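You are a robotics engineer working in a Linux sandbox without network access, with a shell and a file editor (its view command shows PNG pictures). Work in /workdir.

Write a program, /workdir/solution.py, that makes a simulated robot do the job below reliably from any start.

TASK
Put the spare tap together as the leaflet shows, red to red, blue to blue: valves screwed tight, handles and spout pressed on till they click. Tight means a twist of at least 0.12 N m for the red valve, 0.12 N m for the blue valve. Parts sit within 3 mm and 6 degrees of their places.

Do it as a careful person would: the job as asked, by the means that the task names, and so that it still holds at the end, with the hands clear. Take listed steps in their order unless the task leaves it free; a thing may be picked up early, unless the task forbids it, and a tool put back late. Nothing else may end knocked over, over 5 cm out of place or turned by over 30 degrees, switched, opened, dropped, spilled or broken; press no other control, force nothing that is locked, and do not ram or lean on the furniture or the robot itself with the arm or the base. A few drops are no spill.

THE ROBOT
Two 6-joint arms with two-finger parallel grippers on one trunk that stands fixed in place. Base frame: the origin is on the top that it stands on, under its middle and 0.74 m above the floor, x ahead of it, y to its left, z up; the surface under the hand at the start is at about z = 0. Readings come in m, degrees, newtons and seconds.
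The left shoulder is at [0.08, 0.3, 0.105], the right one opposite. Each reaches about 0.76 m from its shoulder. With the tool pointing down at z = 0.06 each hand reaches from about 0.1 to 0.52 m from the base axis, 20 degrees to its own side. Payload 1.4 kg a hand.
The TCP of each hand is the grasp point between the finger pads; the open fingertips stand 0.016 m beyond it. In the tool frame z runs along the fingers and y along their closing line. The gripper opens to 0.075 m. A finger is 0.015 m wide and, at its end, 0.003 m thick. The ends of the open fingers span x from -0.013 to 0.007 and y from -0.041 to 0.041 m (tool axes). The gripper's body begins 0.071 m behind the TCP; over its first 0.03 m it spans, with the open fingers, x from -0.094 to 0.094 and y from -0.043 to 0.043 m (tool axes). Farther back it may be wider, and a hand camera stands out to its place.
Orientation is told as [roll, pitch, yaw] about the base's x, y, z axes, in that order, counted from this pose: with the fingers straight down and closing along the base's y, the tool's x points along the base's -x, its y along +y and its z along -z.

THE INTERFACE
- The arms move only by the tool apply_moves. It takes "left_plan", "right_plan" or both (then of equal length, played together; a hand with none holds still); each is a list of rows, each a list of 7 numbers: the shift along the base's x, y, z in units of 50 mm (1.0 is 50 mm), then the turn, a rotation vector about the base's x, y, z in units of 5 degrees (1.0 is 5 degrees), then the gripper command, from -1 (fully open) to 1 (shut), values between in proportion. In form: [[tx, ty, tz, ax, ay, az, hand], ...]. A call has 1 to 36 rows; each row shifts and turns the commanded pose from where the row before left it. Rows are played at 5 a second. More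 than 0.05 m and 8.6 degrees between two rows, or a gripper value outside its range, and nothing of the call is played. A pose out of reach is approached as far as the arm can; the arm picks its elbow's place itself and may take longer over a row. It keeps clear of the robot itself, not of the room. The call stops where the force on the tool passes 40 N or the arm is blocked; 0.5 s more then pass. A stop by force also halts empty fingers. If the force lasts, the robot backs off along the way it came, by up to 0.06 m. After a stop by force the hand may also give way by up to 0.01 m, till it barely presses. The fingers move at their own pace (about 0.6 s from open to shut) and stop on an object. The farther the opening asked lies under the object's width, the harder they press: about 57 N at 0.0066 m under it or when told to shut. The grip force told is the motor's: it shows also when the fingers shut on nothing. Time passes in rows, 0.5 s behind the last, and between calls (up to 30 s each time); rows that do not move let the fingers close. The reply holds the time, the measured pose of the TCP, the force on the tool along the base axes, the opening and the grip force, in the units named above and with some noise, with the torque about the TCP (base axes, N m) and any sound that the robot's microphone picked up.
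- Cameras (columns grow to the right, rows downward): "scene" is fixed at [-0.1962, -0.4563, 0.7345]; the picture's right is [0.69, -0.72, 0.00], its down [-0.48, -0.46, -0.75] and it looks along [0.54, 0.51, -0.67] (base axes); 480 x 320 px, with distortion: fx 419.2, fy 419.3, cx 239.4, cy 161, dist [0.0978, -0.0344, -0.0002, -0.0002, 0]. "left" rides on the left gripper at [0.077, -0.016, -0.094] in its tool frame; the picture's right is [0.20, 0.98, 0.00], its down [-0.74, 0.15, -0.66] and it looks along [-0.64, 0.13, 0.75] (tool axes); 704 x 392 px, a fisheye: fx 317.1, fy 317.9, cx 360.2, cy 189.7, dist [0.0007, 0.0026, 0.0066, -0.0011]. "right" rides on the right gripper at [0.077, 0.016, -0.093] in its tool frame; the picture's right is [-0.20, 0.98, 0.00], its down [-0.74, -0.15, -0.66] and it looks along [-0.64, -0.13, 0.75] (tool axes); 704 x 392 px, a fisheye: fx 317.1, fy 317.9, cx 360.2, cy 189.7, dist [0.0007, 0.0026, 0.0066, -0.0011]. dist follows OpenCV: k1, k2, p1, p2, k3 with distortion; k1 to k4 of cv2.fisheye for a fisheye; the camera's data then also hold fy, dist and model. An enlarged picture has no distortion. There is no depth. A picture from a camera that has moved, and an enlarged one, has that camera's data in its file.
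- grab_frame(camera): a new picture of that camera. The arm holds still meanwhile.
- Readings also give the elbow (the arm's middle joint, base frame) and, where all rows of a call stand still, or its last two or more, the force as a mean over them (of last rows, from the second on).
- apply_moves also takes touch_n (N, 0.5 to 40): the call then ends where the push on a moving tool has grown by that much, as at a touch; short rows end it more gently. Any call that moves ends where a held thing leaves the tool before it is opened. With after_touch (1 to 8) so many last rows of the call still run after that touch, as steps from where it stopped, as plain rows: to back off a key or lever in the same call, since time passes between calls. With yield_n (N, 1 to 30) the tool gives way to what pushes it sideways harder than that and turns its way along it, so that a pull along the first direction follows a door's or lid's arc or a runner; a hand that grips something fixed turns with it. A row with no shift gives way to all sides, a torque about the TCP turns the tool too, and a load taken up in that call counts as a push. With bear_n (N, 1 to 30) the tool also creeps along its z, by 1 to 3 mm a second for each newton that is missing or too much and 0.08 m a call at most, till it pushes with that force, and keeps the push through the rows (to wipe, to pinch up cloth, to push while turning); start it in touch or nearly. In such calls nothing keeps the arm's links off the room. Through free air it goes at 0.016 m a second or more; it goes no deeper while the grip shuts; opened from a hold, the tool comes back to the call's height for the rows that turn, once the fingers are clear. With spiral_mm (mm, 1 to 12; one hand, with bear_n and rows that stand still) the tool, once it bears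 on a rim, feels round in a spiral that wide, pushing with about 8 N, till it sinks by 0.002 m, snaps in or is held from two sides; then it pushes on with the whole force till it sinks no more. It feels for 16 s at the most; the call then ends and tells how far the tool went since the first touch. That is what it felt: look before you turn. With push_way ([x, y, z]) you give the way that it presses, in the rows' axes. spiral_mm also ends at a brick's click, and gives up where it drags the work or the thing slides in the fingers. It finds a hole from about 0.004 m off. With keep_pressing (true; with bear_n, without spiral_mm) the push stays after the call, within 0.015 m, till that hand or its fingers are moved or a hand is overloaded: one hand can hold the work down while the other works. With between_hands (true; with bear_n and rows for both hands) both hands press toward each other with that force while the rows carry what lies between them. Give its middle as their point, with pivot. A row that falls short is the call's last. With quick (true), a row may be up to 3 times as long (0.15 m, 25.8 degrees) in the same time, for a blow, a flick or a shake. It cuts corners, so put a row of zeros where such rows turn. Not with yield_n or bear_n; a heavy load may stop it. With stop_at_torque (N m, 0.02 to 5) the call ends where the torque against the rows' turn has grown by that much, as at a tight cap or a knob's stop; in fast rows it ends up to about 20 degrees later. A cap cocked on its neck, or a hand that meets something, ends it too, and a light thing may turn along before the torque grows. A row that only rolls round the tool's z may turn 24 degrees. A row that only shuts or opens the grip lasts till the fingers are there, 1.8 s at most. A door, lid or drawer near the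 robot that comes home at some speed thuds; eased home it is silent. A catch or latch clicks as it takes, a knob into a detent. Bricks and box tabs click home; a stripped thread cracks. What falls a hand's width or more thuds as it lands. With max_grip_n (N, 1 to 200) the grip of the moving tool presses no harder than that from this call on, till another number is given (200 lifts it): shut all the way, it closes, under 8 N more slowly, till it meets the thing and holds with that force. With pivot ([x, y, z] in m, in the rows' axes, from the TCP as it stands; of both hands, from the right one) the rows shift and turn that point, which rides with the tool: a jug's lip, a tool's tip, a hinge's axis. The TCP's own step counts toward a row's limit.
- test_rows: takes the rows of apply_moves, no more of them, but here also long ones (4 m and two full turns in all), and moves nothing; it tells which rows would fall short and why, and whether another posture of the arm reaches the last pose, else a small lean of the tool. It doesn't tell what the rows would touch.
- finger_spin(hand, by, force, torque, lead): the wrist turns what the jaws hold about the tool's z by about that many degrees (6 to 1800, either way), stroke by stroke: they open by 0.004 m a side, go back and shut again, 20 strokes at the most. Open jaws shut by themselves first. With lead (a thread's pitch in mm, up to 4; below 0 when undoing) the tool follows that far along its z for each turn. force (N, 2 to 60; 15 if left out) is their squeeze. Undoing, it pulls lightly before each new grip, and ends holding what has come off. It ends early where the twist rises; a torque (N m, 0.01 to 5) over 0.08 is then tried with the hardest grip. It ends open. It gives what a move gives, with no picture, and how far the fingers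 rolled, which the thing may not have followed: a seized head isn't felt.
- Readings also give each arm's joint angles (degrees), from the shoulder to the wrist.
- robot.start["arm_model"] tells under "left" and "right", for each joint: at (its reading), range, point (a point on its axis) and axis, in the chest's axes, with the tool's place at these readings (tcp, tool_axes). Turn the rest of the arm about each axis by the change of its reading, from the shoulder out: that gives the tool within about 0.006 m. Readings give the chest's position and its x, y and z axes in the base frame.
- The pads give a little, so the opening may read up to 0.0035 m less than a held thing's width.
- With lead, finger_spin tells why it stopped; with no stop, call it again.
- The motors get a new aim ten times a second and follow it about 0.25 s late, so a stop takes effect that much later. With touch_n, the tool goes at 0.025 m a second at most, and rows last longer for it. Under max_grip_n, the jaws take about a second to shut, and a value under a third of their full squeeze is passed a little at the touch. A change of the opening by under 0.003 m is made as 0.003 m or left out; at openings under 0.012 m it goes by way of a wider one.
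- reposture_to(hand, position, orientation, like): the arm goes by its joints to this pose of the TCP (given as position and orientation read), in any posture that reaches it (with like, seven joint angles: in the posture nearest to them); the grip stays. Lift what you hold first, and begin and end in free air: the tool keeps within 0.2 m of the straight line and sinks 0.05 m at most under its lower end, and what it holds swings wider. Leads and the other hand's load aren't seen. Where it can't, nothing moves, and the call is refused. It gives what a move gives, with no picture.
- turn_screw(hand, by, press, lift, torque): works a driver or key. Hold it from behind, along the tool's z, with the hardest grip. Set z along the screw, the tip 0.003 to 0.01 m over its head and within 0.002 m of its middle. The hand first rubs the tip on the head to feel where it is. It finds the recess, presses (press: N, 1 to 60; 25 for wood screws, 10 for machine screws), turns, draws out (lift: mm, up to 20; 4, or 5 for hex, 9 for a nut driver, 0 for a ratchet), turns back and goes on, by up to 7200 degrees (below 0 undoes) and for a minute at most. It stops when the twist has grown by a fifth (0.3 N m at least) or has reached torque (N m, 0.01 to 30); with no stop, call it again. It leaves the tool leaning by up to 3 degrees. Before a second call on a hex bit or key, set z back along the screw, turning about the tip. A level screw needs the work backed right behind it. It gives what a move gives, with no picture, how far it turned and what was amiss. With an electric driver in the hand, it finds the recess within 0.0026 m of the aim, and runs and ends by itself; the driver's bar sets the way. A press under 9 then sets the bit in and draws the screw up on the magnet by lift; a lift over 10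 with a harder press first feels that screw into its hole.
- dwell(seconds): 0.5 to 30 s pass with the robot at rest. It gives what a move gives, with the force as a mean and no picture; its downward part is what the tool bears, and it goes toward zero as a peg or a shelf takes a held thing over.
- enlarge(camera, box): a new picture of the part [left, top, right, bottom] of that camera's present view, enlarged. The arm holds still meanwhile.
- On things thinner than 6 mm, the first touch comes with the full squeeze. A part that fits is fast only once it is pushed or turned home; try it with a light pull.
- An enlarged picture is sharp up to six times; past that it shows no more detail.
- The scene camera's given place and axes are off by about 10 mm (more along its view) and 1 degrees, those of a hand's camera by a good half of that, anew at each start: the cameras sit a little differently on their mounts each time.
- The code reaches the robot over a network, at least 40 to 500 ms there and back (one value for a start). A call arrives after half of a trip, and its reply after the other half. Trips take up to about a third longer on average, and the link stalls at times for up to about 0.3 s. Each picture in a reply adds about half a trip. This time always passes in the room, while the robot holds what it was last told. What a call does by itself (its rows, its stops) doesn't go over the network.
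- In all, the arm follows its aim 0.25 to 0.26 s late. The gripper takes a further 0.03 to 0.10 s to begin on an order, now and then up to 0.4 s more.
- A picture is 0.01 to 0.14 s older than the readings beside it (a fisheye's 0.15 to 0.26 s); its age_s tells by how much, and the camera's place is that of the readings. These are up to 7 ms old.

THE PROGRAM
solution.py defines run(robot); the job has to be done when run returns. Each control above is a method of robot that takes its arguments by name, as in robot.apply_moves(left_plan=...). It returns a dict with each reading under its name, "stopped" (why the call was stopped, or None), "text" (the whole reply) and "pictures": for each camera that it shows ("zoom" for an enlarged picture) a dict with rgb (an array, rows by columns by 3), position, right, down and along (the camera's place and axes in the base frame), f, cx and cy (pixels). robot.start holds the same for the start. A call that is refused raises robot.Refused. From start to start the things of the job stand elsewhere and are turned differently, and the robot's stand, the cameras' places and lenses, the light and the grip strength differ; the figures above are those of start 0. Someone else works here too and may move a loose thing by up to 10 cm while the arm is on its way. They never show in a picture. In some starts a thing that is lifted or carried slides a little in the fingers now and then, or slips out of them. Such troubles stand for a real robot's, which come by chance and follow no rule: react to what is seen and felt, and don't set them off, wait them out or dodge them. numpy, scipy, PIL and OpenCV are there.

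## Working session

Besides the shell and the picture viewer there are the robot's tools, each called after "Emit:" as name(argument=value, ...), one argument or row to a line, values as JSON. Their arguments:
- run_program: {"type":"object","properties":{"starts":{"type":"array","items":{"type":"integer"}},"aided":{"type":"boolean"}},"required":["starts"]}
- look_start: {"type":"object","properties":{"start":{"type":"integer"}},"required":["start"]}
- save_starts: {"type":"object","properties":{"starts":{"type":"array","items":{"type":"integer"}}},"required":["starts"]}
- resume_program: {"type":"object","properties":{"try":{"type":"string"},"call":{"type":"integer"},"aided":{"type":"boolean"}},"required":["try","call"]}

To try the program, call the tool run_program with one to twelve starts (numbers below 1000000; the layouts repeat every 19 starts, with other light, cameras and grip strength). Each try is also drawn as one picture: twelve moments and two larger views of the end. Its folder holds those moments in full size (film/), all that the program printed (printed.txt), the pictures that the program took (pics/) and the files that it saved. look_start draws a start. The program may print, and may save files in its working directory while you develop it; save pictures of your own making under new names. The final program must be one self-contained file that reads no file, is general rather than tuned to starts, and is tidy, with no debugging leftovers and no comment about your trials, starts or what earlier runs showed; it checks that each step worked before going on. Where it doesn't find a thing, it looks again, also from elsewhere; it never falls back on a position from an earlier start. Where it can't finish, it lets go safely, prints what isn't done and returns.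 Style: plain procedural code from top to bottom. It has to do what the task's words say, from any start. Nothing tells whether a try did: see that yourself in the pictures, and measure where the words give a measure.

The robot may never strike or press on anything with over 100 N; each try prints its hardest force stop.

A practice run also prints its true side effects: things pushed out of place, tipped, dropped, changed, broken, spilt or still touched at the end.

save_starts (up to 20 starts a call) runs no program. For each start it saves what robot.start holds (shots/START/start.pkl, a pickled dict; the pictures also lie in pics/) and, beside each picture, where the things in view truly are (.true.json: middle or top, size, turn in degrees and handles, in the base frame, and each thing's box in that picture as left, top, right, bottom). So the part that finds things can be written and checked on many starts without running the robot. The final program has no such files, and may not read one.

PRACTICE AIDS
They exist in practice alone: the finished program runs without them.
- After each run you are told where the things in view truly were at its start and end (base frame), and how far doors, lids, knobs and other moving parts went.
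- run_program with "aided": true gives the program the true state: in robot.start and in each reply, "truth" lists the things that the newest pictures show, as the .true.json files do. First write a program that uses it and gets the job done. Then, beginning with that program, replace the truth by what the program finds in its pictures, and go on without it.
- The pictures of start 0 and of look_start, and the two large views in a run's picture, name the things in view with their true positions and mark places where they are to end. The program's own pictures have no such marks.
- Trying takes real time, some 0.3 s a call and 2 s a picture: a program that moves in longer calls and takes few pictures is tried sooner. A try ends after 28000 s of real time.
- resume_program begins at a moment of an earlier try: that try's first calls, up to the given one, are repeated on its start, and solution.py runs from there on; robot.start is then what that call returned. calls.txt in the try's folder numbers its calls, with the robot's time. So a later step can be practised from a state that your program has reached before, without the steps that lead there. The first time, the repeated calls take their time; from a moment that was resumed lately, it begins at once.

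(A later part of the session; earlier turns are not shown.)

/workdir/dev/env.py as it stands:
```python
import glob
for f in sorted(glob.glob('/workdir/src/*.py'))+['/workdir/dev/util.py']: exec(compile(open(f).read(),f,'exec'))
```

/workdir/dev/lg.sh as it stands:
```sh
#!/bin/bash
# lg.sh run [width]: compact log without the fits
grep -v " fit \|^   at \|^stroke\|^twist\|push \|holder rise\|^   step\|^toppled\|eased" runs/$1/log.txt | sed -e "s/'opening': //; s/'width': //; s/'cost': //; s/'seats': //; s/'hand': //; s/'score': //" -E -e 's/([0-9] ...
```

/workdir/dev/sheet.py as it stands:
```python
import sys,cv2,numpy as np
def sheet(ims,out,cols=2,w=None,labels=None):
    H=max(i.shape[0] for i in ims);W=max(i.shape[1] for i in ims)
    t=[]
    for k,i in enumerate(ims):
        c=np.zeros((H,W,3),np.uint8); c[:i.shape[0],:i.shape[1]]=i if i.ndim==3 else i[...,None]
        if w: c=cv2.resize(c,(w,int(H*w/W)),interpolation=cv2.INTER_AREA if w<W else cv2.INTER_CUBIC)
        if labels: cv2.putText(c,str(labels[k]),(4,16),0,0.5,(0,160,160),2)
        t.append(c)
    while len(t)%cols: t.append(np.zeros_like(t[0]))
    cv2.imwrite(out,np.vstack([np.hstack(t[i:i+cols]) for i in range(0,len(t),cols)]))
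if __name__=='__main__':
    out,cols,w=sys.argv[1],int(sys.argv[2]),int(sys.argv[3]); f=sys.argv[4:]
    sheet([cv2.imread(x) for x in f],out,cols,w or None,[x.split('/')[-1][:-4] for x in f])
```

```bash
cd /workdir; ls runs/045_start44 | head -50; ls runs/045_start44 | wc -l; dev/lg.sh runs/045_start44 170 | head -130
```

```text
calls.txt
d001_021_valve.jpg
d002_021_valve.jpg
d003_021_valve.jpg
d004_022_valve.jpg
d005_022_holder.jpg
d006_025_valve.jpg
d007_026_valve.jpg
d008_031_valve.jpg
d009_032_valve.jpg
d010_032_valve.jpg
d011_037_tap.jpg
d012_037_valve.jpg
d013_037_valve.jpg
d014_037_valve.jpg
d015_038_valve.jpg
d016_048_valve.jpg
d017_048_valve.jpg
d018_048_valve.jpg
d019_049_valve.jpg
d020_049_holder.jpg
d021_054_valve.jpg
d022_055_valve.jpg
d023_062_valve.jpg
d024_062_valve.jpg
d025_062_valve.jpg
d026_063_valve.jpg
d027_069_valve.jpg
d028_069_valve.jpg
d029_069_valve.jpg
d030_074_valve.jpg
d031_075_valve.jpg
d032_080_valve.jpg
d033_081_valve.jpg
d034_086_valve.jpg
d035_087_valve.jpg
d036_090_tap.jpg
d037_090_valve.jpg
d038_091_valve.jpg
d039_093_tap.jpg
d040_093_valve.jpg
d041_094_valve.jpg
d042_100_tap.jpg
d043_100_valve.jpg
d044_101_valve.jpg
d045_108_tap.jpg
d046_110_tap.jpg
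d047_163_tap.jpg
d048_163_valve.jpg
d049_164_valve.jpg
636grep: runs/runs/045_start44/log.txt: No such file or directory
```

```bash
cd /workdir; cat dev/lg.sh; dev/lg.sh 045_start44 170 | head -150; cat runs/045_start44/printed.txt
```

```text
#!/bin/bash
# lg.sh run [width]: compact log without the fits
grep -v " fit \|^   at \|^stroke\|^twist\|push \|holder rise\|^   step\|^toppled\|eased" runs/$1/log.txt | sed -e "s/'opening': //; s/'width': //; s/'cost': //; s/'seats': //; s/'hand': //; s/'score': //" -E -e 's/([0-9]\.[0-9]{2})[0-9]+/\1/g; s/ +/ /g' | cut -c1-${2:-130}
holder flat/toppled 0.83 0.0
{'spout': array([ 224., -117., 29.]), 'red valve': array([ 159., -242., 15.]), 'blue valve': array([ 433., -217., 15.]), 'red handle': array([332., 249., -0.]), 'blue han
== mark red_valve call 19 t 20.6
red valve {0.02, 0.01, 2.02, False, -2.44, 'right', 'to_seat': False} [-1. 0. -0.] [ 0.36 -0.25 0.02]
!! red valve: the right hand met something
red valve {0.07, 0.06, 0.74, False, -2.31, 'left', 'to_seat': False} [-0. -0.99 0.1 ] [ 0.29 -0.02 0.02]
 #42 left {} F [1.2, -0.7, 1.0] gap 0.07 | left hand out of reach, approached as far as the arm can: row 34 (row 34: the arm would meet the other arm; short by 0.00 m and
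 #43 left {} F [0.6, 0.4, 0.3] gap 0.07 | left hand out of reach, approached as far as the arm can: row 1 (row 1: the arm would meet the other arm; short by 0.00 m and 2.
travel missed [-80.74 52.6 36.72 80.32 -6.35 102.29] [-84.33 56.94 34.18 83.03 -0.55 114. ] [array([ 57.88, -38.14, 102.82, 82.38, -23.64, -111.23]), array([-12.19, -2.76
 #44 left {} F [-0.2, 0.0, 0.4] gap 0.07 | left hand out of reach, approached as far as the arm can: row 1 (row 1: the arm would meet the other arm; short by 0.00 m and 2
travel missed [-80.74 52.61 36.67 80.36 -6.35 102.29] [-84.33 56.94 34.18 83.03 -0.55 114. ] [array([-80.74, 52.6 , 36.72, 80.32, -6.35, 102.29]), array([-81.63, 54.06, 3
!! red valve: the left arm didn't get where it should
holder flat/toppled 0.6 0.0
red valve {0.04, 0.02, 0.02, True, 1.39, 'left', 'to_seat': True} [ 0.82 0. -0.57] [0.23 0.21 0.06]
 #56 left {} F [0.5, 1.9, 0.7] gap 0.04 | stopped in row 5 (left hand): the force on the tool passed its limit at 40 N (the readings are from after the stop)
!! red valve: the left hand met something
!! red valve: no camera gets near enough
likeliest red valve [0. 0. 0. 0. 0. 0. 0. 0. 0. 0. 0. 0.] [ 381.05 -116.37 12.43] [-0.99 0. -0.14]
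red valve {0.04, 0.02, 0.02, True, 1.01, 'left', 'to_seat': True} [ 0.82 0. -0.57] [0.23 0.21 0.06]
gap 0.02 0.02 [1.3 0.1 1. ]
== mark over_red_valve call 89 t 244.1
miss [-1.76 0.58 15.13 -0.41 -0.02 0.62]
miss [-1.07 0.01 0.52 0.06 -0.19 -0.56]
miss [ 0.67 0.51 -0.26 -0.2 -0.09 0.24]
== mark lined_red_valve call 101 t 255.2
 #102 left {'bear_n': 4} F [-2.2, -1.9, 1.9] gap 0.02 | 
== mark on_red_valve call 104 t 263.8
{2.22, 'left', 'span': 2.09, 'way': array([ 0. , 0. , -0.05])} [ 0. 0. -1.]
 #153 left {'stop_at_torque': 0.12} F [0.2, 1.3, 0.0] gap 0.02 | stopped in row 15 (left hand): the torque grew by the amount asked
seat red valve [-0.15 0.55 -0.17 -0.15 -1.29 -0. ]
== mark blue_valve call 164 t 397.2
blue valve {0.04, 0.02, 0.05, True, 1.58, 'right', 'to_seat': True} [ 0.87 0. -0.5 ] [0.24 0.06 0.06]
!! blue valve: the blue valve isn't where it was
holder flat/toppled 0.23 0.0
blue valve {0.04, 0.02, 0.12, True, 1.27, 'right', 'to_seat': True} [ 0.91 0. -0.42] [0.24 0.06 0.06]
!! blue valve: the blue valve isn't where it was
holder flat/toppled 0.2 0.0
blue valve {0.04, 0.02, 0.00, False, 1.37, 'right', 'to_seat': False} [ 1. 0. -0.] [ 0.36 -0.31 0.02]
gap 0.02 0.02 [ 0.9 -1.4 2.6]
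 #205 right {'bear_n': 2} F [0.2, 0.9, -0.1] gap 0.02 | 
put down [-2.74 0.36 0.06 0.32 0.12 -0.05]
blue valve {0.04, 0.02, 0.12, True, 1.83, 'right', 'to_seat': True} [-0.91 0. -0.42] [0.24 0.06 0.06]
gap 0.02 0.02 [-0.2 1.2 4.3]
== mark over_blue_valve call 230 t 542.4
miss [-14.48 1.19 17.1 -0.2 19.86 -0.09]
 #233 right {} F [-1.3, -3.0, 5.1] gap 0.02 | stopped in row 5 (right hand): the force on the tool passed its limit at 50 N (the readings are from after the stop)
!! blue valve: the right hand met something
 #239 right {'bear_n': 2} F [0.1, -0.1, 4.6] gap 0.02 | 
put down [ 0.16 -0.13 0.15 0.27 0.11 0.02]
blue valve {0.04, 0.02, 0.00, False, 1.37, 'right', 'to_seat': False} [-0.87 0. 0.5 ] [ 0.36 -0.31 0.02]
gap 0.02 0.02 [-3.2 -0.5 14.9]
 #267 right {'bear_n': 2} F [0.4, 0.3, 0.0] gap 0.02 | 
put down [-2.53 0.52 -0.06 -0.21 -0.12 -0.11]
blue valve {0.04, 0.02, 0.20, True, 1.79, 'right', 'to_seat': True} [-0.94 0. -0.34] [0.24 0.06 0.06]
gap 0.02 0.02 [-1.2 1.4 5.4]
== mark over_blue_valve call 288 t 648.5
miss [-2.94 0.76 15.01 0.03 0.28 -0.17]
!! blue valve: the blue valve sits awry in the fingers
== mark over_blue_valve call 297 t 660.1
miss [-0.06 -0.64 14.98 -0.14 -0.07 0.06]
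!! blue valve: the blue valve sits awry in the fingers
== mark over_blue_valve call 304 t 670.0
miss [ 0.48 -0.38 16.05 -0.18 -0.02 -0.09]
!! blue valve: the blue valve sits awry in the fingers
!! blue valve: the blue valve doesn't go onto its place
 #316 right {'bear_n': 2} F [-0.1, -0.8, 1.4] gap 0.02 | 
put down [-1.31 0.33 -2.97 0.04 0.78 0.29]
blue valve {0.04, 0.02, 0.20, True, 1.77, 'right', 'to_seat': True} [-0.94 0. -0.34] [0.24 0.06 0.06]
gap 0.02 0.02 [-0.7 3.6 6.7]
== mark over_blue_valve call 338 t 742.6
miss [-2.29 2.02 15.73 0.15 1.13 0.07]
!! blue valve: the blue valve sits awry in the fingers
== mark over_blue_valve call 346 t 752.4
miss [ 0.4 -0.08 13.99 -0.01 -0.33 -0.06]
!! blue valve: the blue valve sits awry in the fingers
== mark over_blue_valve call 354 t 762.1
miss [ 0.07 0.93 14.61 0.15 -0.03 -0.07]
!! blue valve: the blue valve sits awry in the fingers
!! blue valve: the blue valve doesn't go onto its place
 #365 right {'bear_n': 2} F [0.3, 1.2, 1.7] gap 0.02 | 
put down [ 0.65 0.24 -1.63 0.13 0.58 0.19]
blue valve {0.04, 0.02, 0.20, True, 1.77, 'right', 'to_seat': True} [-0.94 0. -0.34] [0.24 0.06 0.06]
gap 0.02 0.02 [-0.4 1.1 6.9]
== mark over_blue_valve call 389 t 834.8
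miss [-2.59 1.14 16.27 0.01 1.15 0.11]
!! blue valve: the blue valve sits awry in the fingers
== mark over_blue_valve call 399 t 847.3
miss [-0.11 -0.23 14.58 -0.02 -0.11 -0.19]
!! blue valve: the blue valve sits awry in the fingers
== mark over_blue_valve call 407 t 857.7
miss [ 0.75 0.65 15.31 0.12 -0.28 0.11]
!! blue valve: the blue valve sits awry in the fingers
!! blue valve: the blue valve doesn't go onto its place
 #421 right {'bear_n': 2} F [-0.1, 0.0, 0.5] gap 0.02 | 
put down [ 0.43 1.15 -2.35 0.04 0.53 0.05]
blue valve {0.04, 0.02, 0.20, True, 1.77, 'right', 'to_seat': True} [-0.94 0. -0.34] [0.24 0.06 0.06]
gap 0.02 0.02 [1.9 3.6 9.4]
== mark over_blue_valve call 445 t 932.5
miss [-1.64 1.77 15.37 0.28 1.07 0.22]
!! blue valve: the blue valve sits awry in the fingers
== mark over_blue_valve call 456 t 946.3
miss [-0.09 0.29 14.3 -0.18 -0.22 -0.07]
!! blue valve: the blue valve sits awry in the fingers
== mark over_blue_valve call 465 t 958.1
miss [ 0.58 0.1 16.01 0.21 -0.2 0.02]
!! blue valve: the blue valve sits awry in the fingers
!! blue valve: the blue valve doesn't go onto its place
 #478 right {'bear_n': 2} F [0.0, -0.6, 1.4] gap 0.02 | 
put down [ 0.5 0.39 -1.48 -0.19 0.54 -0.26]
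blue valve {0.04, 0.02, 0.20, True, 1.77, 'right', 'to_seat': True} [-0.94 0. -0.34] [0.24 0.06 0.06]
gap 0.02 0.02 [-1.1 0.9 6.7]
== mark over_blue_valve call 504 t 1036.3
miss [-2.19 1.94 14.98 -0.22 1.29 0.06]
!! blue valve: the blue valve sits awry in the fingers
== mark over_blue_valve call 510 t 1044.5
miss [ 0.43 0.29 15.62 -0.28 -0.16 -0.31]
!! blue valve: the blue valve sits awry in the fingers
== mark over_blue_valve call 520 t 1057.4
miss [-0.24 -0.4 14.62 -0.3 0.07 0.29]
!! blue valve: the blue valve sits awry in the fingers
!! blue valve: the blue valve doesn't go onto its place
 #534 right {'bear_n': 2} F [-0.3, 0.5, -0.3] gap 0.02 | 
put down [ 0.52 0.83 -2.01 -0.05 0.72 -0.09]
blue valve {0.04, 0.02, 0.20, True, 1.77, 'right', 'to_seat': True} [-0.94 0. -0.34] [0.24 0.06 0.06]
gap 0.02 0.02 [0. 2.6 6.7]
== mark over_blue_valve call 559 t 1135.8
miss [-3. 2.82 15.99 0.58 1.26 -0.16]
!! blue valve: the blue valve sits awry in the fingers
== mark over_blue_valve call 566 t 1145.3
miss [ 0.23 -0.31 15.8 0.06 -0.28 0.04]
!! blue valve: the blue valve sits awry in the fingers
== mark over_blue_valve call 575 t 1157.2
miss [-0.3 -0.4 14.37 -0.06 0.06 -0.06]
!! blue valve: the blue valve sits awry in the fingers
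!! blue valve: the blue valve doesn't go onto its place
 #590 right {'bear_n': 2} F [0.3, 0.6, 0.6] gap 0.02 | 
put down [ 0.45 0.5 -2.27 0.17 0.82 0.04]
blue valve {0.04, 0.02, 0.20, True, 1.77, 'right', 'to_seat': True} [-0.94 0. -0.34] [0.24 0.06 0.06]
gap 0.02 0.02 [-0.2 1.5 6.5]
== mark over_blue_valve call 612 t 1234.8
miss [-2.78 0.77 17.2 -0.03 0.84 0.17]
!! blue valve: the blue valve sits awry in the fingers
== mark over_blue_valve call 619 t 1244.3
miss [ 0.03 0.06 14.02 -0.04 -0.25 0.04]
!! blue valve: the blue valve sits awry in the fingers
== mark over_blue_valve call 628 t 1257.6
miss [ 0.03 -0.48 14.13 -0.14 0. 0.14]
!! blue valve: the blue valve sits awry in the fingers
!! blue valve: the blue valve doesn't go onto its place
 #640 right {'bear_n': 2} F [1.5, 1.3, 2.7] gap 0.02 | 
#35 red valve: the right hand met something
#44 red valve: the left arm didn't get where it should
#58 red valve: the left hand met something
#63 red valve: no camera gets near enough
#174 blue valve: the blue valve isn't where it was
#182 blue valve: the blue valve isn't where it was
#233 blue valve: the right hand met something
#295 blue valve: the blue valve sits awry in the fingers
#302 blue valve: the blue valve sits awry in the fingers
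#309 blue valve: the blue valve sits awry in the fingers
#310 blue valve: the blue valve doesn't go onto its place
#344 blue valve: the blue valve sits awry in the fingers
#352 blue valve: the blue valve sits awry in the fingers
#359 blue valve: the blue valve sits awry in the fingers
#360 blue valve: the blue valve doesn't go onto its place
#397 blue valve: the blue valve sits awry in the fingers
#405 blue valve: the blue valve sits awry in the fingers
#415 blue valve: the blue valve sits awry in the fingers
#416 blue valve: the blue valve doesn't go onto its place
#454 blue valve: the blue valve sits awry in the fingers
#463 blue valve: the blue valve sits awry in the fingers
#471 blue valve: the blue valve sits awry in the fingers
#472 blue valve: the blue valve doesn't go onto its place
#508 blue valve: the blue valve sits awry in the fingers
#518 blue valve: the blue valve sits awry in the fingers
#528 blue valve: the blue valve sits awry in the fingers
#529 blue valve: the blue valve doesn't go onto its place
#564 blue valve: the blue valve sits awry in the fingers
#573 blue valve: the blue valve sits awry in the fingers
#583 blue valve: the blue valve sits awry in the fingers
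#584 blue valve: the blue valve doesn't go onto its place
#617 blue valve: the blue valve sits awry in the fingers
#626 blue valve: the blue valve sits awry in the fingers
#634 blue valve: the blue valve sits awry in the fingers
#635 blue valve: the blue valve doesn't go onto its place
#924 spout: the spout isn't where it was
#935 spout: the right arm didn't get where it should
#951 spout: the spout isn't where it was
#976 spout: the spout isn't where it was
#997 spout: the left hand met something
#1009 spout: the right hand met something
#1018 spout: no hand can get at the spout
#1031 spout: the spout isn't where it was
#1055 spout: the spout isn't where it was
#1082 spout: the left hand met something
#1107 spout: the spout isn't where it was
#1120 spout: no hand can get at the spout
#1120 NOT DONE spout
#1121 DONE 6
```

```bash
cd /workdir; R=runs/045_start44; python3 dev/sheet.py v/a.jpg 4 480 $R/d001_* $R/d004_* $R/d005_* $R/d006_* $R/d008_* $R/d010_* $R/d011_* $R/d012_* $R/d016_* $R/d020_* $R/d021_* $R/d023_*; ls $R/pics | head -50; sed -n 19,66p $R/calls.txt | cut -c1-220
```

```text
000_left.json
000_left.png
000_right.json
000_right.png
000_scene.json
000_scene.png
003_left.json
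003_left.png
005_right.json
005_right.png
008_left.json
008_left.png
009_right.json
009_right.png
011_left.json
011_left.png
012_right.json
012_right.png
014_left.json
014_left.png
015_right.json
015_right.png
018_left.json
018_left.png
019_right.json
019_right.png
021_left.json
021_left.png
022_right.json
022_right.png
025_right.json
025_right.png
026_zoom.json
026_zoom.png
031_right.json
031_right.png
032_zoom.json
032_zoom.png
038_right.json
038_right.png
039_zoom.json
039_zoom.png
046_right.json
046_right.png
047_zoom.json
047_zoom.png
062_right.json
062_right.png
063_zoom.json
063_zoom.png
19 20.9 s grab_frame
20 45.1 s apply_moves
21 45.2 s grab_frame
22 47.4 s enlarge
23 51.5 s apply_moves
24 59.0 s apply_moves
25 59.1 s grab_frame
26 59.9 s enlarge
27 62.1 s apply_moves
28 63.2 s apply_moves
29 64.4 s apply_moves
30 65.6 s apply_moves
31 65.7 s grab_frame
32 66.4 s enlarge
33 69.4 s apply_moves
34 70.4 s apply_moves
35 72.2 s apply_moves
36 79.4 s apply_moves
37 79.5 s grab_frame
38 81.8 s enlarge
39 90.4 s apply_moves
40 91.4 s apply_moves
41 100.3 s apply_moves
42 107.7 s apply_moves
43 108.5 s apply_moves
44 109.5 s apply_moves
45 118.8 s apply_moves
46 126.0 s apply_moves
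47 131.0 s apply_moves
48 131.0 s grab_frame
49 133.1 s enlarge
50 139.7 s apply_moves
51 140.9 s apply_moves
52 150.6 s apply_moves
53 155.0 s apply_moves
54 155.0 s grab_frame
55 155.9 s enlarge
56 157.9 s apply_moves
57 158.9 s apply_moves
58 160.3 s apply_moves
59 170.4 s apply_moves
60 174.8 s apply_moves
61 179.8 s apply_moves
62 179.9 s grab_frame
63 182.0 s enlarge
64 186.3 s apply_moves
65 186.3 s grab_frame
66 186.7 s enlarge
```

View /workdir/v/a.jpg

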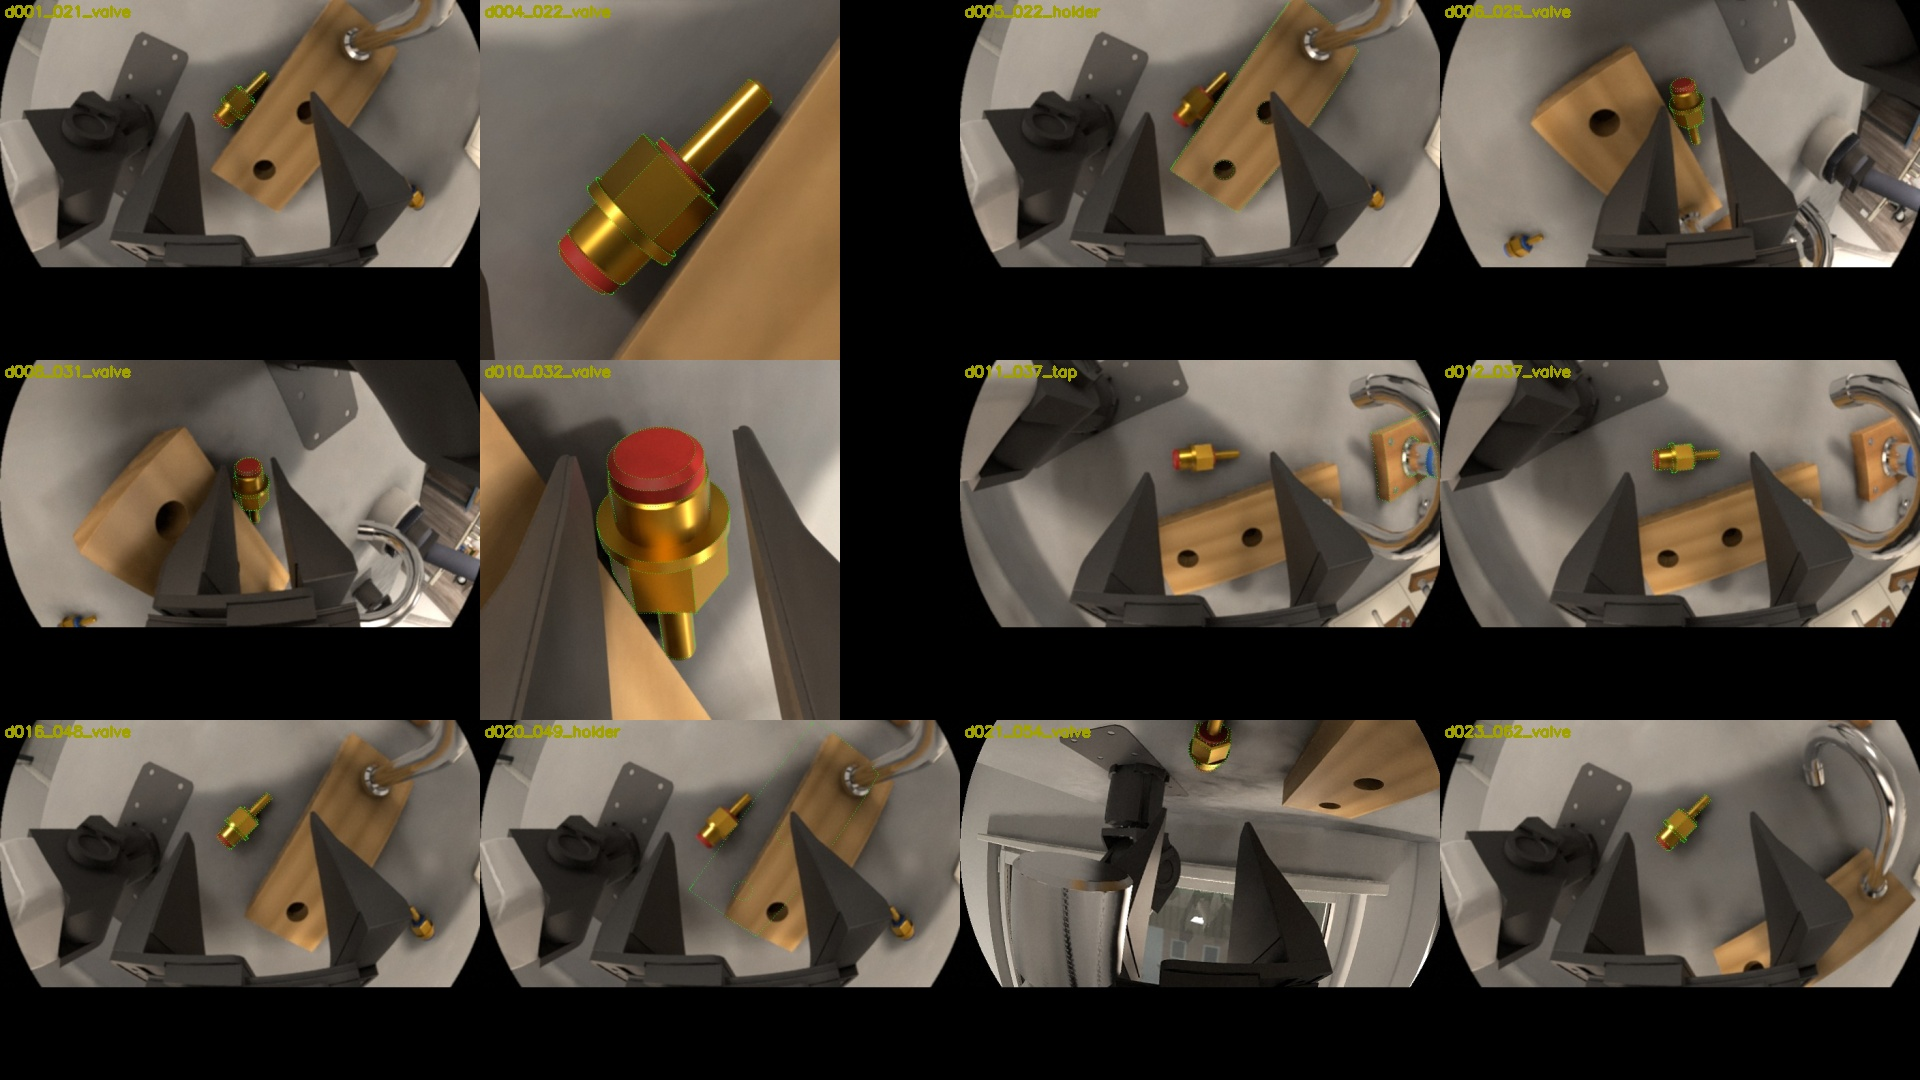

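```bash
cd /workdir; cat dev/odd.py; cat dev/hooks.py; cat dev/exp6.py; cat dev/build.sh; sed -n 1,40p dev/t18.py
```

```text
exec(open('dev/env.py').read())
def odd(run):
    job,cams,near,truth=pickle.load(open(f'/workdir/runs/{run}/odd.pkl','rb'))
    for c in cams+[c for n in near for c in n[1:]]:
        prepare(c,c['cast']); aim_camera(job,c); mark_taken(job,c)
    return job,cams,near,truth
RUNS=sorted(d.split('/')[-2] for d in glob.glob('/workdir/runs/*/odd.pkl'))
def bright(im): return np.clip(im[:,:,::-1]*(110/max(np.median(im),40))**.6,0,255).astype(np.uint8)
def tile(ims,cols):
    ims=ims+[ims[0]*0]*(-len(ims)%cols); cv2.imwrite('/workdir/v/a.jpg',np.vstack([np.hstack(ims[i:i+cols]) for i in range(0,len(ims),cols)]))
# ---- development hooks
import pickle,time,os
np.set_printoptions(precision=2,suppress=True,linewidth=200)
SC=np.array([1e3]*3+[1/DEG]*3); DEV={'n':0,'k':0,'cams':[],'t':0,'states':{}}
_call=call
def call(job,control,**a):
    DEV['job']=job
    r=_call(job,control,**a); DEV['n']+=1; DEV['t']=r.get('time',DEV['t']); DEV['last']=r
    if r.get('truth'): DEV['truth']=r['truth']
    if control not in('grab_frame','enlarge'):
        txt=' '.join(l for l in r['text'].split('\n') if 'stops so far' not in l and not l.startswith(('left_','right_','chest','time','left joints allow','right joints allow'))).replace('; the commanded pose is now the measured one','')
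        if txt.strip() or 'bear_n' in a:
            h=a.get('hand') or ('left' if 'left_plan' in a else 'right')
            dbg('   #%d %s %s F %s gap %s | %s'%(DEV['n'],h,{k:v for k,v in a.items() if not k.endswith('_plan') and k!='push_way'},r.get(h+'_wrist_force'),r.get(h+'_finger_gap'),txt[:400]))
    return r
LOG=open('log.txt','w') if __name__!='solution' else None
_print=print
def dbg(*a):
    _print(*a,file=LOG,flush=True) if LOG else _print(*a)
def print(*a):
    _print('#%d'%DEV['n'],*a); LOG and dbg('!!',*a)
np.set_printoptions(legacy='1.25')
def model_name(m):
    return next((n for n in('TAP','VALVE','SHROUD','HANDLE','SPOUT','HOLDER') if globals()[n] is m),'other').lower()
def show(cam,model,T,quality,T0,axes):
    im=cam['rgb'][:,:,::-1].copy(); n=model_name(model)
    im=np.clip(im*(110/max(np.median(im),40))**.6,0,255).astype(np.uint8)
    X,D=edges_in(cam,model,T,4)
    for u in project(cam,apply(T,X)): cv2.circle(im,(int(round(u[0])),int(round(u[1]))),0,(0,255,0),-1)
    DEV['k']+=1; cv2.imwrite('d%03d_%03d_%s.jpg'%(DEV['k'],DEV['n'],n),im,[cv2.IMWRITE_JPEG_QUALITY,93])
    dbg('   d%03d fit %s q=%.2f n=%d moved'%(DEV['k'],n,quality if np.ndim(quality)==0 else -1,len(X)),(untwist(inv(axes)@T@inv(T0)@axes)*SC).round(1))
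    DEV['cams'].append(dict(name=n,k=DEV['k'],T=T,T0=T0,axes=axes,q=quality,cam={k:cam[k] for k in('rgb','f','c','fisheye','dist','hand','q','slack','gap','T','tool','cast','screen') if k in cam}))
def mark(job,tag,**extra):
    """saves the state so that resume_program can go on from here"""
    dbg('== mark',tag,'call',DEV['n'],'t',DEV['t'])
    pickle.dump(({k:v for k,v in job.items() if k!='robot'},extra,DEV['n']),open('state_%s.pkl'%tag,'wb'))
def restore(robot,blob):
    import base64,zlib
    job,extra,n=pickle.loads(zlib.decompress(base64.b64decode(blob))); job['robot']=robot; DEV['n']=n; note_readings(job,robot.start); DEV['job']=job
    return job,extra
def dev_save():
    job=DEV['job']; pickle.dump(({k:v for k,v in job.items() if k!='robot'},DEV['cams'][-150:]),open('dev.pkl','wb'))
_run=run
def run(robot):
    try: _run(robot)
    finally: dev_save()
def truly(name):
    return next(((np.round(np.array(t['centre'])*1e3).tolist(),t['yaw'],t['tilt']) for t in DEV.get('truth',[]) if t['name']==name),None)


def run(robot):
    if 'BLOB' in globals():
        job,x=restore(robot,BLOB); job.setdefault('fallen',set()); job.setdefault('doubts',[])
        for a in job['arms'].values(): a.setdefault('failed',[])
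    else:
        job=new_job(robot); survey(job); job['done']=[]
        dbg({k:(T[:3,3]*1e3).round() for k,T in job['parts'].items()})
    for name in ORDER:
        if name not in job['done']:
            mark(job,name.replace(' ','_'))
            if not fit_part(job,name): print('NOT DONE',name); break
            job['done'].append(name)
    clear_hands(job)
    print('DONE',len(job['done']))
#!/bin/bash
# build.sh exp.py [state.pkl]
cd /workdir; cat src/*.py $1 dev/hooks.py > solution.py
if [ -n "$2" ]; then python3 -c "
import base64,zlib,sys
print('BLOB=',repr(base64.b64encode(zlib.compress(open('$2','rb').read())).decode()))" >> solution.py; fi
python3 -c "import solution"
exec(open('dev/env.py').read())
def true_job(s):
    job,cams,tr=pickle.load(open(f'/workdir/v/survey{s}.pkl','rb')); job['parts']={}; job['things']={}
    d={t['name']:t for t in tr}; P=lambda t,o=0:flat(*t['centre'][:2],(t['yaw']+o)*DEG)
    for a in job['arms'].values(): a['errors'][0]=0; a['q']=np.array([-58,-38,103,82,24,111])*DEG*([1]*6 if a['hand']=='right' else [-1,1,1,1,-1,-1])
    return job
def seen_job(s):
    import os
    f=f'v/seen{s}.pkl'
    if os.path.exists(f):
        j=pickle.load(open(f,'rb'))
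        for a in j['arms'].values(): a['failed']=[]
        return j
    job,cams,tr=survey(s); job['things']=th={}; job['parts']=p={}
    th['leaflet']=find_leaflet(cams)
    for c in cams: mark_taken(job,c)
    T=find_board(job,cams,HOLDER)
    if T is not None: th['holder']=T; p['spout']=find_spout(cams,T)[0]
    T=find_board(job,cams,FILTER_BLOCK); th['kit']=flat(*T[:2,3],wrap(yaw_of(T),np.pi))
    for k in('valve','handle','shroud'):
        for i,f_ in enumerate(agreed(job,cams,k)[:2]): p[(f_['colour'] or COLOURS[i])+' '+k]=f_['T']
    for a in job['arms'].values(): a['q']=np.array([-58,-38,103,82,24,111])*DEG*([1]*6 if a['hand']=='right' else [-1,1,1,1,-1,-1])
    pickle.dump(job,open(f,'wb')); return job
if __name__=='__main__':
  for s in map(int,sys.argv[1:]) if sys.argv[1:] else sorted(SURVEYS):
    job=seen_job(s); o=[]; t0=time.time()
    for n in [c+' '+k for k in('valve','shroud','handle') for c in COLOURS]+['spout']:
        if n not in job['parts']: o.append('missing'); continue
        txt=''
        for it in range(3):
            try: p=plan_transfer(job,n)
            except Trouble: txt+='FAIL'; break
            G=p['tool']; txt+='%s%+.0f%s:%.1f'%(p['hand'][0].upper(),np.arccos(-G[2,2])/DEG*np.sign(G[2,0]),'w%.0f/%.0f'%(p['width']*1e3,p['opening']*1e3) if 'valve' in n else 'z%.0f'%(G[2,3]*1e3) if n=='spout' else '',p['score'])+('' if p['to_seat'] else '>')
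            job['parts'][n]=p['end']
            if p['to_seat']: break
        job['parts'][n]=seat(job['tap'],n); o.append(txt)
    print(s,' | '.join(o),'%.0fs'%(time.time()-t0),flush=True)
```

```bash
cd /workdir; cat src/d_arm.py; grep -n "^def " src/c_vision.py src/e_calib.py src/a_geom.py src/b_models.py
```

```text
# ---------------------------------------------------------------- the arms

DOWN = np.diag([-1.0, 1.0, -1.0])
UPPER_ARM, FOREARM, FOREARM_BEND, WRIST_LINK = 0.264, 0.2523, 13.75 * DEG, 0.074
WRIST_TO_TCP = np.array([0.0436, 0.0, 0.1665])
# Joints: heading, shoulder, elbow, wrist pitch, wrist sway, roll.
LOWEST = np.array([-140, -60, 30, -86, -84, -116]) * DEG
HIGHEST = np.array([140, 110, 160, 87, 84, 116]) * DEG
OPEN = 0.075


def arm_base(hand):
    return np.array([0.06, 0.3 * SIDE[hand], 0.0])


def chain(hand, q):
    """Shoulder, elbow, wrist pitch joint and tool frame for any array of postures."""
    heading, a, b, c, sway, roll = np.moveaxis(q, -1, 0)
    out = np.stack([np.cos(heading), np.sin(heading), 0 * heading], -1)

    def link(length, lean):
        return length * (out * np.sin(lean)[..., None] + UP * np.cos(lean)[..., None])

    shoulder = arm_base(hand) + 0.02 * out + 0.105 * UP
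    elbow = shoulder + link(UPPER_ARM, a)
    wrist = elbow + link(FOREARM, a + b - FOREARM_BEND)
    R = about(2, heading) @ about(1, a + b + c - np.pi) @ about(0, sway) @ DOWN @ about(2, roll)
    return shoulder, elbow, wrist, frame(wrist + link(WRIST_LINK, a + b + c) + R @ WRIST_TO_TCP, R)


def forward(hand, q):
    return chain(hand, q)[3]


def inverse(hand, T):
    """Postures for any array of tool frames; the elbow comes out straight where they are too far."""
    R = T[..., :3, :3]
    W = T[..., :3, 3] - R @ WRIST_TO_TCP - arm_base(hand)
    heading = np.arctan2(W[..., 1], W[..., 0])
    A = about(2, -heading) @ R
    x, z = A[..., 0], A[..., 2]
    lean = wrap(np.arctan2(z[..., 0], z[..., 2]) - 2.0) + 2.0
    u = np.hypot(W[..., 0], W[..., 1]) - 0.02 - WRIST_LINK * np.sin(lean)
    v = W[..., 2] - 0.105 - WRIST_LINK * np.cos(lean)
    bend = np.arccos(np.clip((u * u + v * v - UPPER_ARM ** 2 - FOREARM ** 2) / (2 * UPPER_ARM * FOREARM), -1, 1))
    a = np.arctan2(u, v) - np.arctan2(FOREARM * np.sin(bend), UPPER_ARM + FOREARM * np.cos(bend))
    x0 = -about(1, lean - np.pi)[..., 0]
    roll = np.arctan2((np.cross(x0, x) * z).sum(-1), (x0 * x).sum(-1))
    b = bend + FOREARM_BEND
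    return np.stack([heading, a, b, lean - a - b, np.arcsin(np.clip(z[..., 1], -1, 1)), roll], -1)


def within_limits(q):
    return np.clip(q, LOWEST + 4 * DEG, HIGHEST - 4 * DEG)


def joint_room(q):
    return np.minimum(q - LOWEST, HIGHEST - q).min(-1)


# ---------------------------------------------------------------- keeping clear

# Balls (x, y, z, radius in mm) that fill a finger, y from its pad, and the rest of the hand.
FINGER_BALLS = np.array([
    (4.5, 1.2, 15, 1.5), (-4.5, 1.2, 15.5, 1.5), (4.5, 2, 8, 2.2), (-3, 2, 8, 2.2), (-11, 2, 8, 2.2),
    (4, 2.5, 0, 3), (-7, 2.5, 0, 3), (-18, 2.5, 0, 3), (3, 3.5, -12, 4), (-12, 3.5, -12, 4), (-27, 3.5, -12, 4),
    (0, 6, -26, 7), (-18, 6, -26, 7), (-36, 6, -26, 7), (-3, 9, -41, 10), (-26, 9, -41, 10), (-48, 9, -41, 10),
    (-5, 12, -59, 13), (-31, 12, -59, 13), (-57, 12, -59, 13), (-83, 12, -61, 13)]) * MM
BODY_BALLS = np.array(
    [(x, y, -77, 15) for x in (-7, -44, -81) for y in (-30, 0, 30)]
    + [(-82, 0, -97, 18), (-44, 0, -100, 31), (-44, 0, -132, 33), (-44, 0, -168, 40)]) * MM
CAMERA_BALLS = np.array([(5, 3, -116, 9), (25, 6, -112, 9), (45, 10, -108, 9), (64, 13, -104, 9), (85, 17, -100, 21)]) * MM


def hand_balls(hand, gap, load=None):
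    """Balls round a hand and its load, the roomier the farther they are from the grasp point."""
    finger = FINGER_BALLS + [0, gap / 2, 0, 0]
    balls = np.vstack([finger, finger * [1, -1, 1, 1], BODY_BALLS, CAMERA_BALLS * [1, -SIDE[hand], 1, 1]])
    balls[:, 3] += 0.03 * np.maximum(-balls[:, 2], 0)
    return balls if load is None else np.vstack([balls, load])


def link_balls(shoulder, elbow, wrist, tool):
    """Balls round the upper arm, the forearm and the sway motor, which stands out along its axis."""
    t = np.linspace(0, 1, 6)[:, None]
    sway = tool[..., :3, 3] - tool[..., :3, :3] @ WRIST_TO_TCP
    motor = sway + 0.06 * unit(np.cross(sway - wrist, np.cross(elbow - shoulder, wrist - elbow)))
    upper = shoulder[..., None, :] * (1 - t) + elbow[..., None, :] * t
    fore = elbow[..., None, :] * (1 - t[1:]) + wrist[..., None, :] * t[1:]
    return (np.concatenate([upper, fore, np.stack([(wrist + motor) / 2, motor], -2)], -2),
            np.array([50, 40, 36, 36, 40, 48, 52, 48, 42, 40, 42, 38, 38]) * MM)


def block(T, half, round_by=0.0, padding=0.0):
    """An obstacle: a box, rounded about its z and padded all over; with no half width it is a cylinder."""
    return inv(T), np.array(half, float), round_by, padding, T[:3, 3], norm(half) + round_by + padding


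def drum(T, radius, bottom, top):
    return block(T @ frame([0, 0, (bottom + top) / 2 * MM]), (0, 0, (top - bottom) / 2 * MM), radius * MM)


def rod(a, b, radius):
    return block(frame((a + b) / 2, swing(UP, b - a + 1e-6)), (0, 0, norm(b - a) / 2), 0.0, radius)


def room_to(blocks, X, radii):
    """The smallest distance from balls to the obstacles, for each leading index of X; 0.1 stands for far."""
    room = np.full(X.shape[:-2], 0.1)
    low, high = X.reshape(-1, 3).min(0), X.reshape(-1, 3).max(0)
    for to_local, half, round_by, padding, centre, size in blocks:
        if norm(centre - np.clip(centre, low, high)) > size + 0.08:
            continue
        d = np.abs(X @ to_local[:3, :3].T + to_local[:3, 3]) - half
        x, y, z = d[..., 0], d[..., 1], d[..., 2]
        r = np.sqrt(np.maximum(x, 0) ** 2 + np.maximum(y, 0) ** 2) + np.minimum(np.maximum(x, y), 0) - round_by
        d = np.sqrt(np.maximum(r, 0) ** 2 + np.maximum(z, 0) ** 2) + np.minimum(np.maximum(r, z), 0)
        room = np.minimum(room, (d - radii).min(-1) - padding)
    return room


def clearance(arm, q, balls, blocks, at_table=False):
    """How far a hand and its arm are from the obstacles and the table; at_table lets the fingers come down to it."""
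    hand = arm["hand"]
    shoulder, elbow, wrist, T = chain(hand, q + deflection(hand, arm["errors"], q, 0))
    X = apply(T @ twist(arm["errors"][11:]), balls[:, :3])
    links, radii = link_balls(shoulder, elbow, wrist, T)
    room = np.minimum(room_to(blocks, X, balls[:, 3]), room_to(blocks, links[..., 2:, :], radii[2:]))
    room = np.minimum(room, links[..., -1, 2] - radii[-1])
    far = balls[:, 2] < -0.035
    heights = X[..., 2] - balls[:, 3]
    room = np.minimum(room, heights[..., far].min(-1) if at_table else 0.55 * heights.min(-1))
    big = balls[:, 3] > 0.012
    own = np.concatenate([links[..., :7, :], shoulder[..., None, :] * [1, 1, 0.4]], -2)
    gaps = norm(X[..., big, None, :] - own[..., None, :, :], axis=-1) - balls[big, 3, None] - np.r_[0.062, radii[1:7], 0.062]
    gaps = gaps.min((-1, -2))
    return np.minimum(room, np.where(gaps > 0.01, 1.0, gaps - 0.002))


def between(q0, q1, step=3 * DEG):
    return np.linspace(q0, q1, int(np.abs(q1 - q0).max() / step) + 2)


CHANCE = np.random.default_rng(0)


def find_path(arm, q0, q1, balls, blocks, margin=0.025):
    """Postures to pass through from q0 to q1: straight if that is clear, else by two growing trees."""
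    hand, ends = arm["hand"], np.array([q0, q1])
    places = forward(hand, ends)[:, :3, 3]
    at_ends = clearance(arm, ends, balls, blocks)
    at_ends = np.minimum(0.75 * at_ends, at_ends - 0.002)

    def clear(a, b):
        q = between(a, b)
        away = norm(forward(hand, q)[:, None, :3, 3] - places, axis=-1)
        return (clearance(arm, q, balls, blocks) > np.minimum((at_ends + 0.12 * away).min(1), margin)).all()

    if clear(q0, q1):
        return [q0, q1]
    trees = [[[q0]], [[q1]]]
    for tree, T in zip(trees, forward(hand, ends)):
        for q in inverse(hand, np.array([way(T, distance) for way in (raised, backed) for distance in (0.04, 0.1)])):
            if joint_room(q) > 0 and clear(tree[0][0], q):
                tree.append(tree[0] + [q])
    for trial in range(700):
        spread = min(0.15 + trial / 400, 0.8) * np.array([0.6, 1, 1, 1.2, 1, 1])
        aim = q0 + (q1 - q0) * CHANCE.random() + CHANCE.normal(size=6) * spread - np.array([0, 0.7, 0.5, 0, 0, 0]) * spread
        aim = within_limits(aim)
        reached = []
        for tree in trees:
            branch = min(tree, key=lambda b: norm(b[-1] - aim))
            for part in (1, 0.3, 0.1):
                q = branch[-1] + (aim - branch[-1]) * part
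                if clear(branch[-1], q):
                    tree.append(branch + [q])
                    if part == 1:
                        reached.append(tree[-1])
                    break
        if len(reached) == 2:
            return shortened(hand, reached[0] + reached[1][-2::-1], clear)
    raise Trouble(f"no clear way for the {hand} arm")


def shortened(hand, path, clear):
    """Cuts a path's corners and pulls it taut, as far as it stays clear."""
    def length(q):
        return norm(np.diff(q, axis=0), axis=1).sum() + 8 * norm(np.diff(forward(hand, q)[:, :3, 3], axis=0), axis=1).sum()

    short = [path[0]]
    while len(path) > 1:
        k = next(k for k in range(len(path) - 1, 0, -1) if k == 1 or clear(path[0], path[k]))
        short += [(path[0] + path[k]) / 2, path[k]]
        path = path[k:]
    for k in CHANCE.integers(1, len(short) - 1, 600):
        a, old, b = short[k - 1:k + 2]
        new = within_limits(old + ((a + b) / 2 - old) * CHANCE.random() + CHANCE.normal(size=6) * 0.1 * CHANCE.random())
        if length(np.array([a, new, b])) < length(np.array([a, old, b])) - 0.002 and clear(a, new) and clear(new, b):
            short[k] = new
    return short


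def rows_through(frames, grip, pace):
    """Rows for apply_moves that lead through a close sequence of tool frames; pace is a share of the top speed, for all steps or each."""
    cost = np.array([max(norm(b[:3, 3] - a[:3, 3]) / 0.045, norm(rvec(b[:3, :3] @ a[:3, :3].T)) / (8.2 * DEG)) + 1e-6
                     for a, b in zip(frames[:-1], frames[1:])]) / pace
    total = np.r_[0, np.cumsum(cost)]
    rows, last = [], frames[0]
    for s in np.linspace(0, total[-1], int(np.ceil(total[-1])) + 1)[1:]:
        k = min(np.searchsorted(total, s), len(cost)) - 1
        a, b, t = frames[k], frames[k + 1], (s - total[k]) / cost[k]
        T = frame(a[:3, 3] + t * (b[:3, 3] - a[:3, 3]), rot(t * rvec(b[:3, :3] @ a[:3, :3].T)) @ a[:3, :3])
        rows.append([*((T[:3, 3] - last[:3, 3]) / 0.05), *(rvec(T[:3, :3] @ last[:3, :3].T) / (5 * DEG)), grip])
        last = T
    return [[float(v) for v in row] for row in rows]


src/c_vision.py:3:def prepare(cam, cast=None):
src/c_vision.py:21:def sample(image, uv):
src/c_vision.py:29:def shows(cam, uv):
src/c_vision.py:35:def hull_mask(cam, X, grow=0):
src/c_vision.py:47:def model_mask(cam, model, T, grow=2):
src/c_vision.py:63:def hand_mask(cam, tool, gap):
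src/c_vision.py:77:def edges_in(cam, model, T, pixels=4):
src/c_vision.py:86:def with_normals(cam, T, X, D):
src/c_vision.py:92:def nearest_edges(cam, uv, n, sigma):
src/c_vision.py:106:def fit(cams, model, T, spread, sigmas=(5, 3.5, 2.5, 1.5, 1.1), prior=None):
src/c_vision.py:132:def edge_field(cam, blur):
src/c_vision.py:142:def edge_scores(cam, uv, n, blur):
src/c_vision.py:147:def slide(cam, model, T, reach):
src/c_vision.py:165:def from_above(cam, image, z, cell):
src/c_vision.py:173:def is_wood(cam):
src/c_vision.py:177:def boards(cam, half, z, count):
src/c_vision.py:199:def fit_anyhow(cam, model, T, reach=24):
src/e_calib.py:9:def weight_torques(hand, q):
src/e_calib.py:21:def deflection(hand, errors, q, slack):
src/e_calib.py:27:def true_tool(hand, errors, q, slack):
src/e_calib.py:31:def motor_posture(arm, T):
src/e_calib.py:38:def camera_mount(hand, cams):
src/e_calib.py:53:def note_sighting(job, cam, T, H):
src/e_calib.py:59:def calibrate(job):
src/e_calib.py:83:def aim_camera(job, cam):
src/e_calib.py:92:def stands_level(T, within=0.04):
src/e_calib.py:96:def in_view(cam, model, T):
src/e_calib.py:102:def red_to_the_left(cam, T):
src/e_calib.py:109:def find_tap(job, cams):
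src/a_geom.py:32:def unit(v):
src/a_geom.py:37:def rot(v):
src/a_geom.py:41:def rvec(R):
src/a_geom.py:45:def about(axis, angle):
src/a_geom.py:57:def frame(p=(0, 0, 0), R=np.eye(3)):
src/a_geom.py:64:def flat(x, y, yaw=0.0, z=0.0):
src/a_geom.py:68:def apply(T, X):
src/a_geom.py:75:def twist(x):
src/a_geom.py:79:def untwist(T):
src/a_geom.py:83:def shifted(T, d):
src/a_geom.py:87:def raised(T, height):
src/a_geom.py:91:def backed(T, distance):
src/a_geom.py:95:def apart(A, B):
src/a_geom.py:99:def yaw_of(T):
src/a_geom.py:103:def wrap(angle, period=2 * np.pi):
src/a_geom.py:107:def swing(a, b):
src/a_geom.py:113:def angle_between(a, b):
src/a_geom.py:119:def camera_of(picture):
src/a_geom.py:128:def stretch(cam, t):
src/a_geom.py:136:def project(cam, X):
src/a_geom.py:143:def rays(cam, uv):
src/a_geom.py:152:def on_level(cam, uv, z):
src/b_models.py:3:def lathe(at, profile, rings=None, R=np.eye(3)):
src/b_models.py:9:def box(at, half, R=np.eye(3)):
src/b_models.py:13:def hexagon(apothem, bottom, top):
src/b_models.py:17:def wire(points):
src/b_models.py:21:def bow(at, radius, tube):
src/b_models.py:26:def placed(model, T):
src/b_models.py:30:def inside(model, X, skin=0.3 * MM):
src/b_models.py:47:def outline(model, eye, step):
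src/b_models.py:99:def in_sight(model, X, eye, steps=SIGHT_STEPS):
src/b_models.py:103:def finger_edges(hand, gap):
```

```bash
cd /workdir; grep -l "pics/" dev/*.py; cat dev/env.py; cat runs/045_start44/pics/046_right.json; sed -n 83,91p src/e_calib.py; sed -n 119,127p src/a_geom.py; grep -n "d02[0-9]\|d01[0-9] \|d00[0-9] " runs/045_start44/log.txt | head -30; sed -n 2p runs/045_start44/log.txt
```

```text
dev/mont.py
dev/t1.py
dev/t2.py
import glob
for f in sorted(glob.glob('/workdir/src/*.py'))+['/workdir/dev/util.py']: exec(compile(open(f).read(),f,'exec'))
{"position": [0.1466, -0.2129, 0.2175], "right": [0.375, 0.9258, 0.0462], "down": [0.91, -0.3772, 0.1724], "along": [0.177, -0.0225, -0.984], "f": 317.1, "cx": 360.2, "cy": 189.7, "fy": 317.9, "dist": [0.0007, 0.0026, 0.0066, -0.0011], "model": "fisheye", "age_s": 0.18}def aim_camera(job, cam):
    """Sets a picture's pose by the best present knowledge of its arm."""
    arm = job["arms"][cam["hand"]]
    cam["tool"] = true_tool(cam["hand"], arm["errors"], cam["q"], cam["slack"])
    cam["T"] = cam["tool"] @ arm["mount"]
    cam["hidden"] = cam["blind"] | hand_mask(cam, cam["tool"], cam["gap"])
    return cam


def camera_of(picture):
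    u, _, vt = np.linalg.svd(np.array([picture["right"], picture["down"], picture["along"]], float).T)
    return {"T": frame(picture["position"], u @ vt), "rgb": np.asarray(picture["rgb"]),
            "f": np.array([picture["f"], picture.get("fy", picture["f"])]),
            "c": np.array([picture["cx"], picture["cy"]]),
            "fisheye": picture.get("model") == "fisheye",
            "dist": np.array(picture.get("dist", [0] * 4), float)}


4:   d001 fit valve q=0.65 n=194 moved [-3.4  3.1  0.5  3.4 -4.4 30.2]
5:   d002 fit valve q=0.63 n=191 moved [-3.4 -0.7  0.8 -4.5 -3.  28. ]
6:   d003 fit valve q=0.65 n=196 moved [-3.4  3.1  0.5  3.6 -4.2 30.2]
7:   d004 fit valve q=0.67 n=732 moved [ 0.2 -0.5 -0.2  0.3 -1.3  0.7]
8:   d005 fit holder q=0.62 n=284 moved [-0.9 -2.   2.7  1.5  0.8 -0.4]
10:   d006 fit valve q=0.69 n=217 moved [ 2.5 -0.1 -1.  -0.4  1.4 30.5]
11:   d007 fit valve q=0.66 n=744 moved [-1.9  0.9 -0.9  0.4 -0.3  0.9]
12:   d008 fit valve q=0.63 n=218 moved [3.7 5.  4.1 2.4 6.4 0.5]
13:   d009 fit valve q=0.65 n=823 moved [-1.7 -0.2 -1.1  0.3 -0.1  0.4]
14:   d010 fit valve q=0.65 n=823 moved [ 2.4  1.3  3.6  0.3 -0.1  0.4]
16:   d011 fit tap q=0.62 n=222 moved [ 0.8 -0.5  5.1  0.7  0.9 -0.3]
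17:   d012 fit valve q=0.65 n=191 moved [ 0.2 -0.8  1.2 -3.9  0.5 60.8]
18:   d013 fit valve q=0.65 n=190 moved [-0.1 -0.7  0.4  4.9 -0.5 61.4]
19:   d014 fit valve q=0.65 n=190 moved [-0.1 -0.7  0.4  4.8 -0.4 61.5]
20:   d015 fit valve q=0.64 n=651 moved [-0.4 -0.2  0.2  0.7  0.4 -1.1]
28:   d016 fit valve q=0.66 n=200 moved [-1.9  0.1  0.8 -0.4 -0.8 59.8]
29:   d017 fit valve q=0.66 n=204 moved [-1.7 -1.1 -0.4  4.7 -1.2 59.8]
30:   d018 fit valve q=0.66 n=209 moved [-2.3  0.   0.8  0.1 -1.2  0. ]
31:   d019 fit valve q=0.65 n=800 moved [ 1.5 -0.1 -0.1  0.2  0.   0.4]
32:   d020 fit holder q=0.17 n=214 moved [-1.  -4.5 -1.2  0.1  0.8 -1.4]
35:   d021 fit valve q=0.77 n=177 moved [ 2.3  1.5  1.3 -1.2 -0.1  1.2]
36:   d022 fit valve q=0.73 n=549 moved [-0.6 -0.2  0.9  0.4  1.1  0.5]
39:   d023 fit valve q=0.69 n=206 moved [-1.7 -0.7 -1.9  0.2 -0.9 60.2]
40:   d024 fit valve q=0.70 n=197 moved [-0.8 -1.  -0.3  4.7 -0.9 60.2]
41:   d025 fit valve q=0.69 n=209 moved [-1.  -1.  -0.4  4.3  1.8  0.4]
42:   d026 fit valve q=0.68 n=804 moved [ 0.6 -0.3 -0.1  0.   0.2  0.1]
44:   d027 fit valve q=0.00 n=603 moved [0. 0. 0. 0. 0. 0.]
46:   d028 fit valve q=0.34 n=195 moved [-3.8 -7.4  5.9 -1.   5.3  5. ]
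47:   d029 fit valve q=0.35 n=194 moved [-3.  -1.9  5.2  0.7  5.4  2.8]
{'spout': array([ 224., -117.,   29.]), 'red valve': array([ 159., -242.,   15.]), 'blue valve': array([ 433., -217.,   15.]), 'red handle': array([332., 249.,  -0.]), 'blue handle': array([346., 122.,   0.]), 'red shroud': array([250., 354.,   0.]), 'blue shroud': array([ 94., 447.,   0.])}
```

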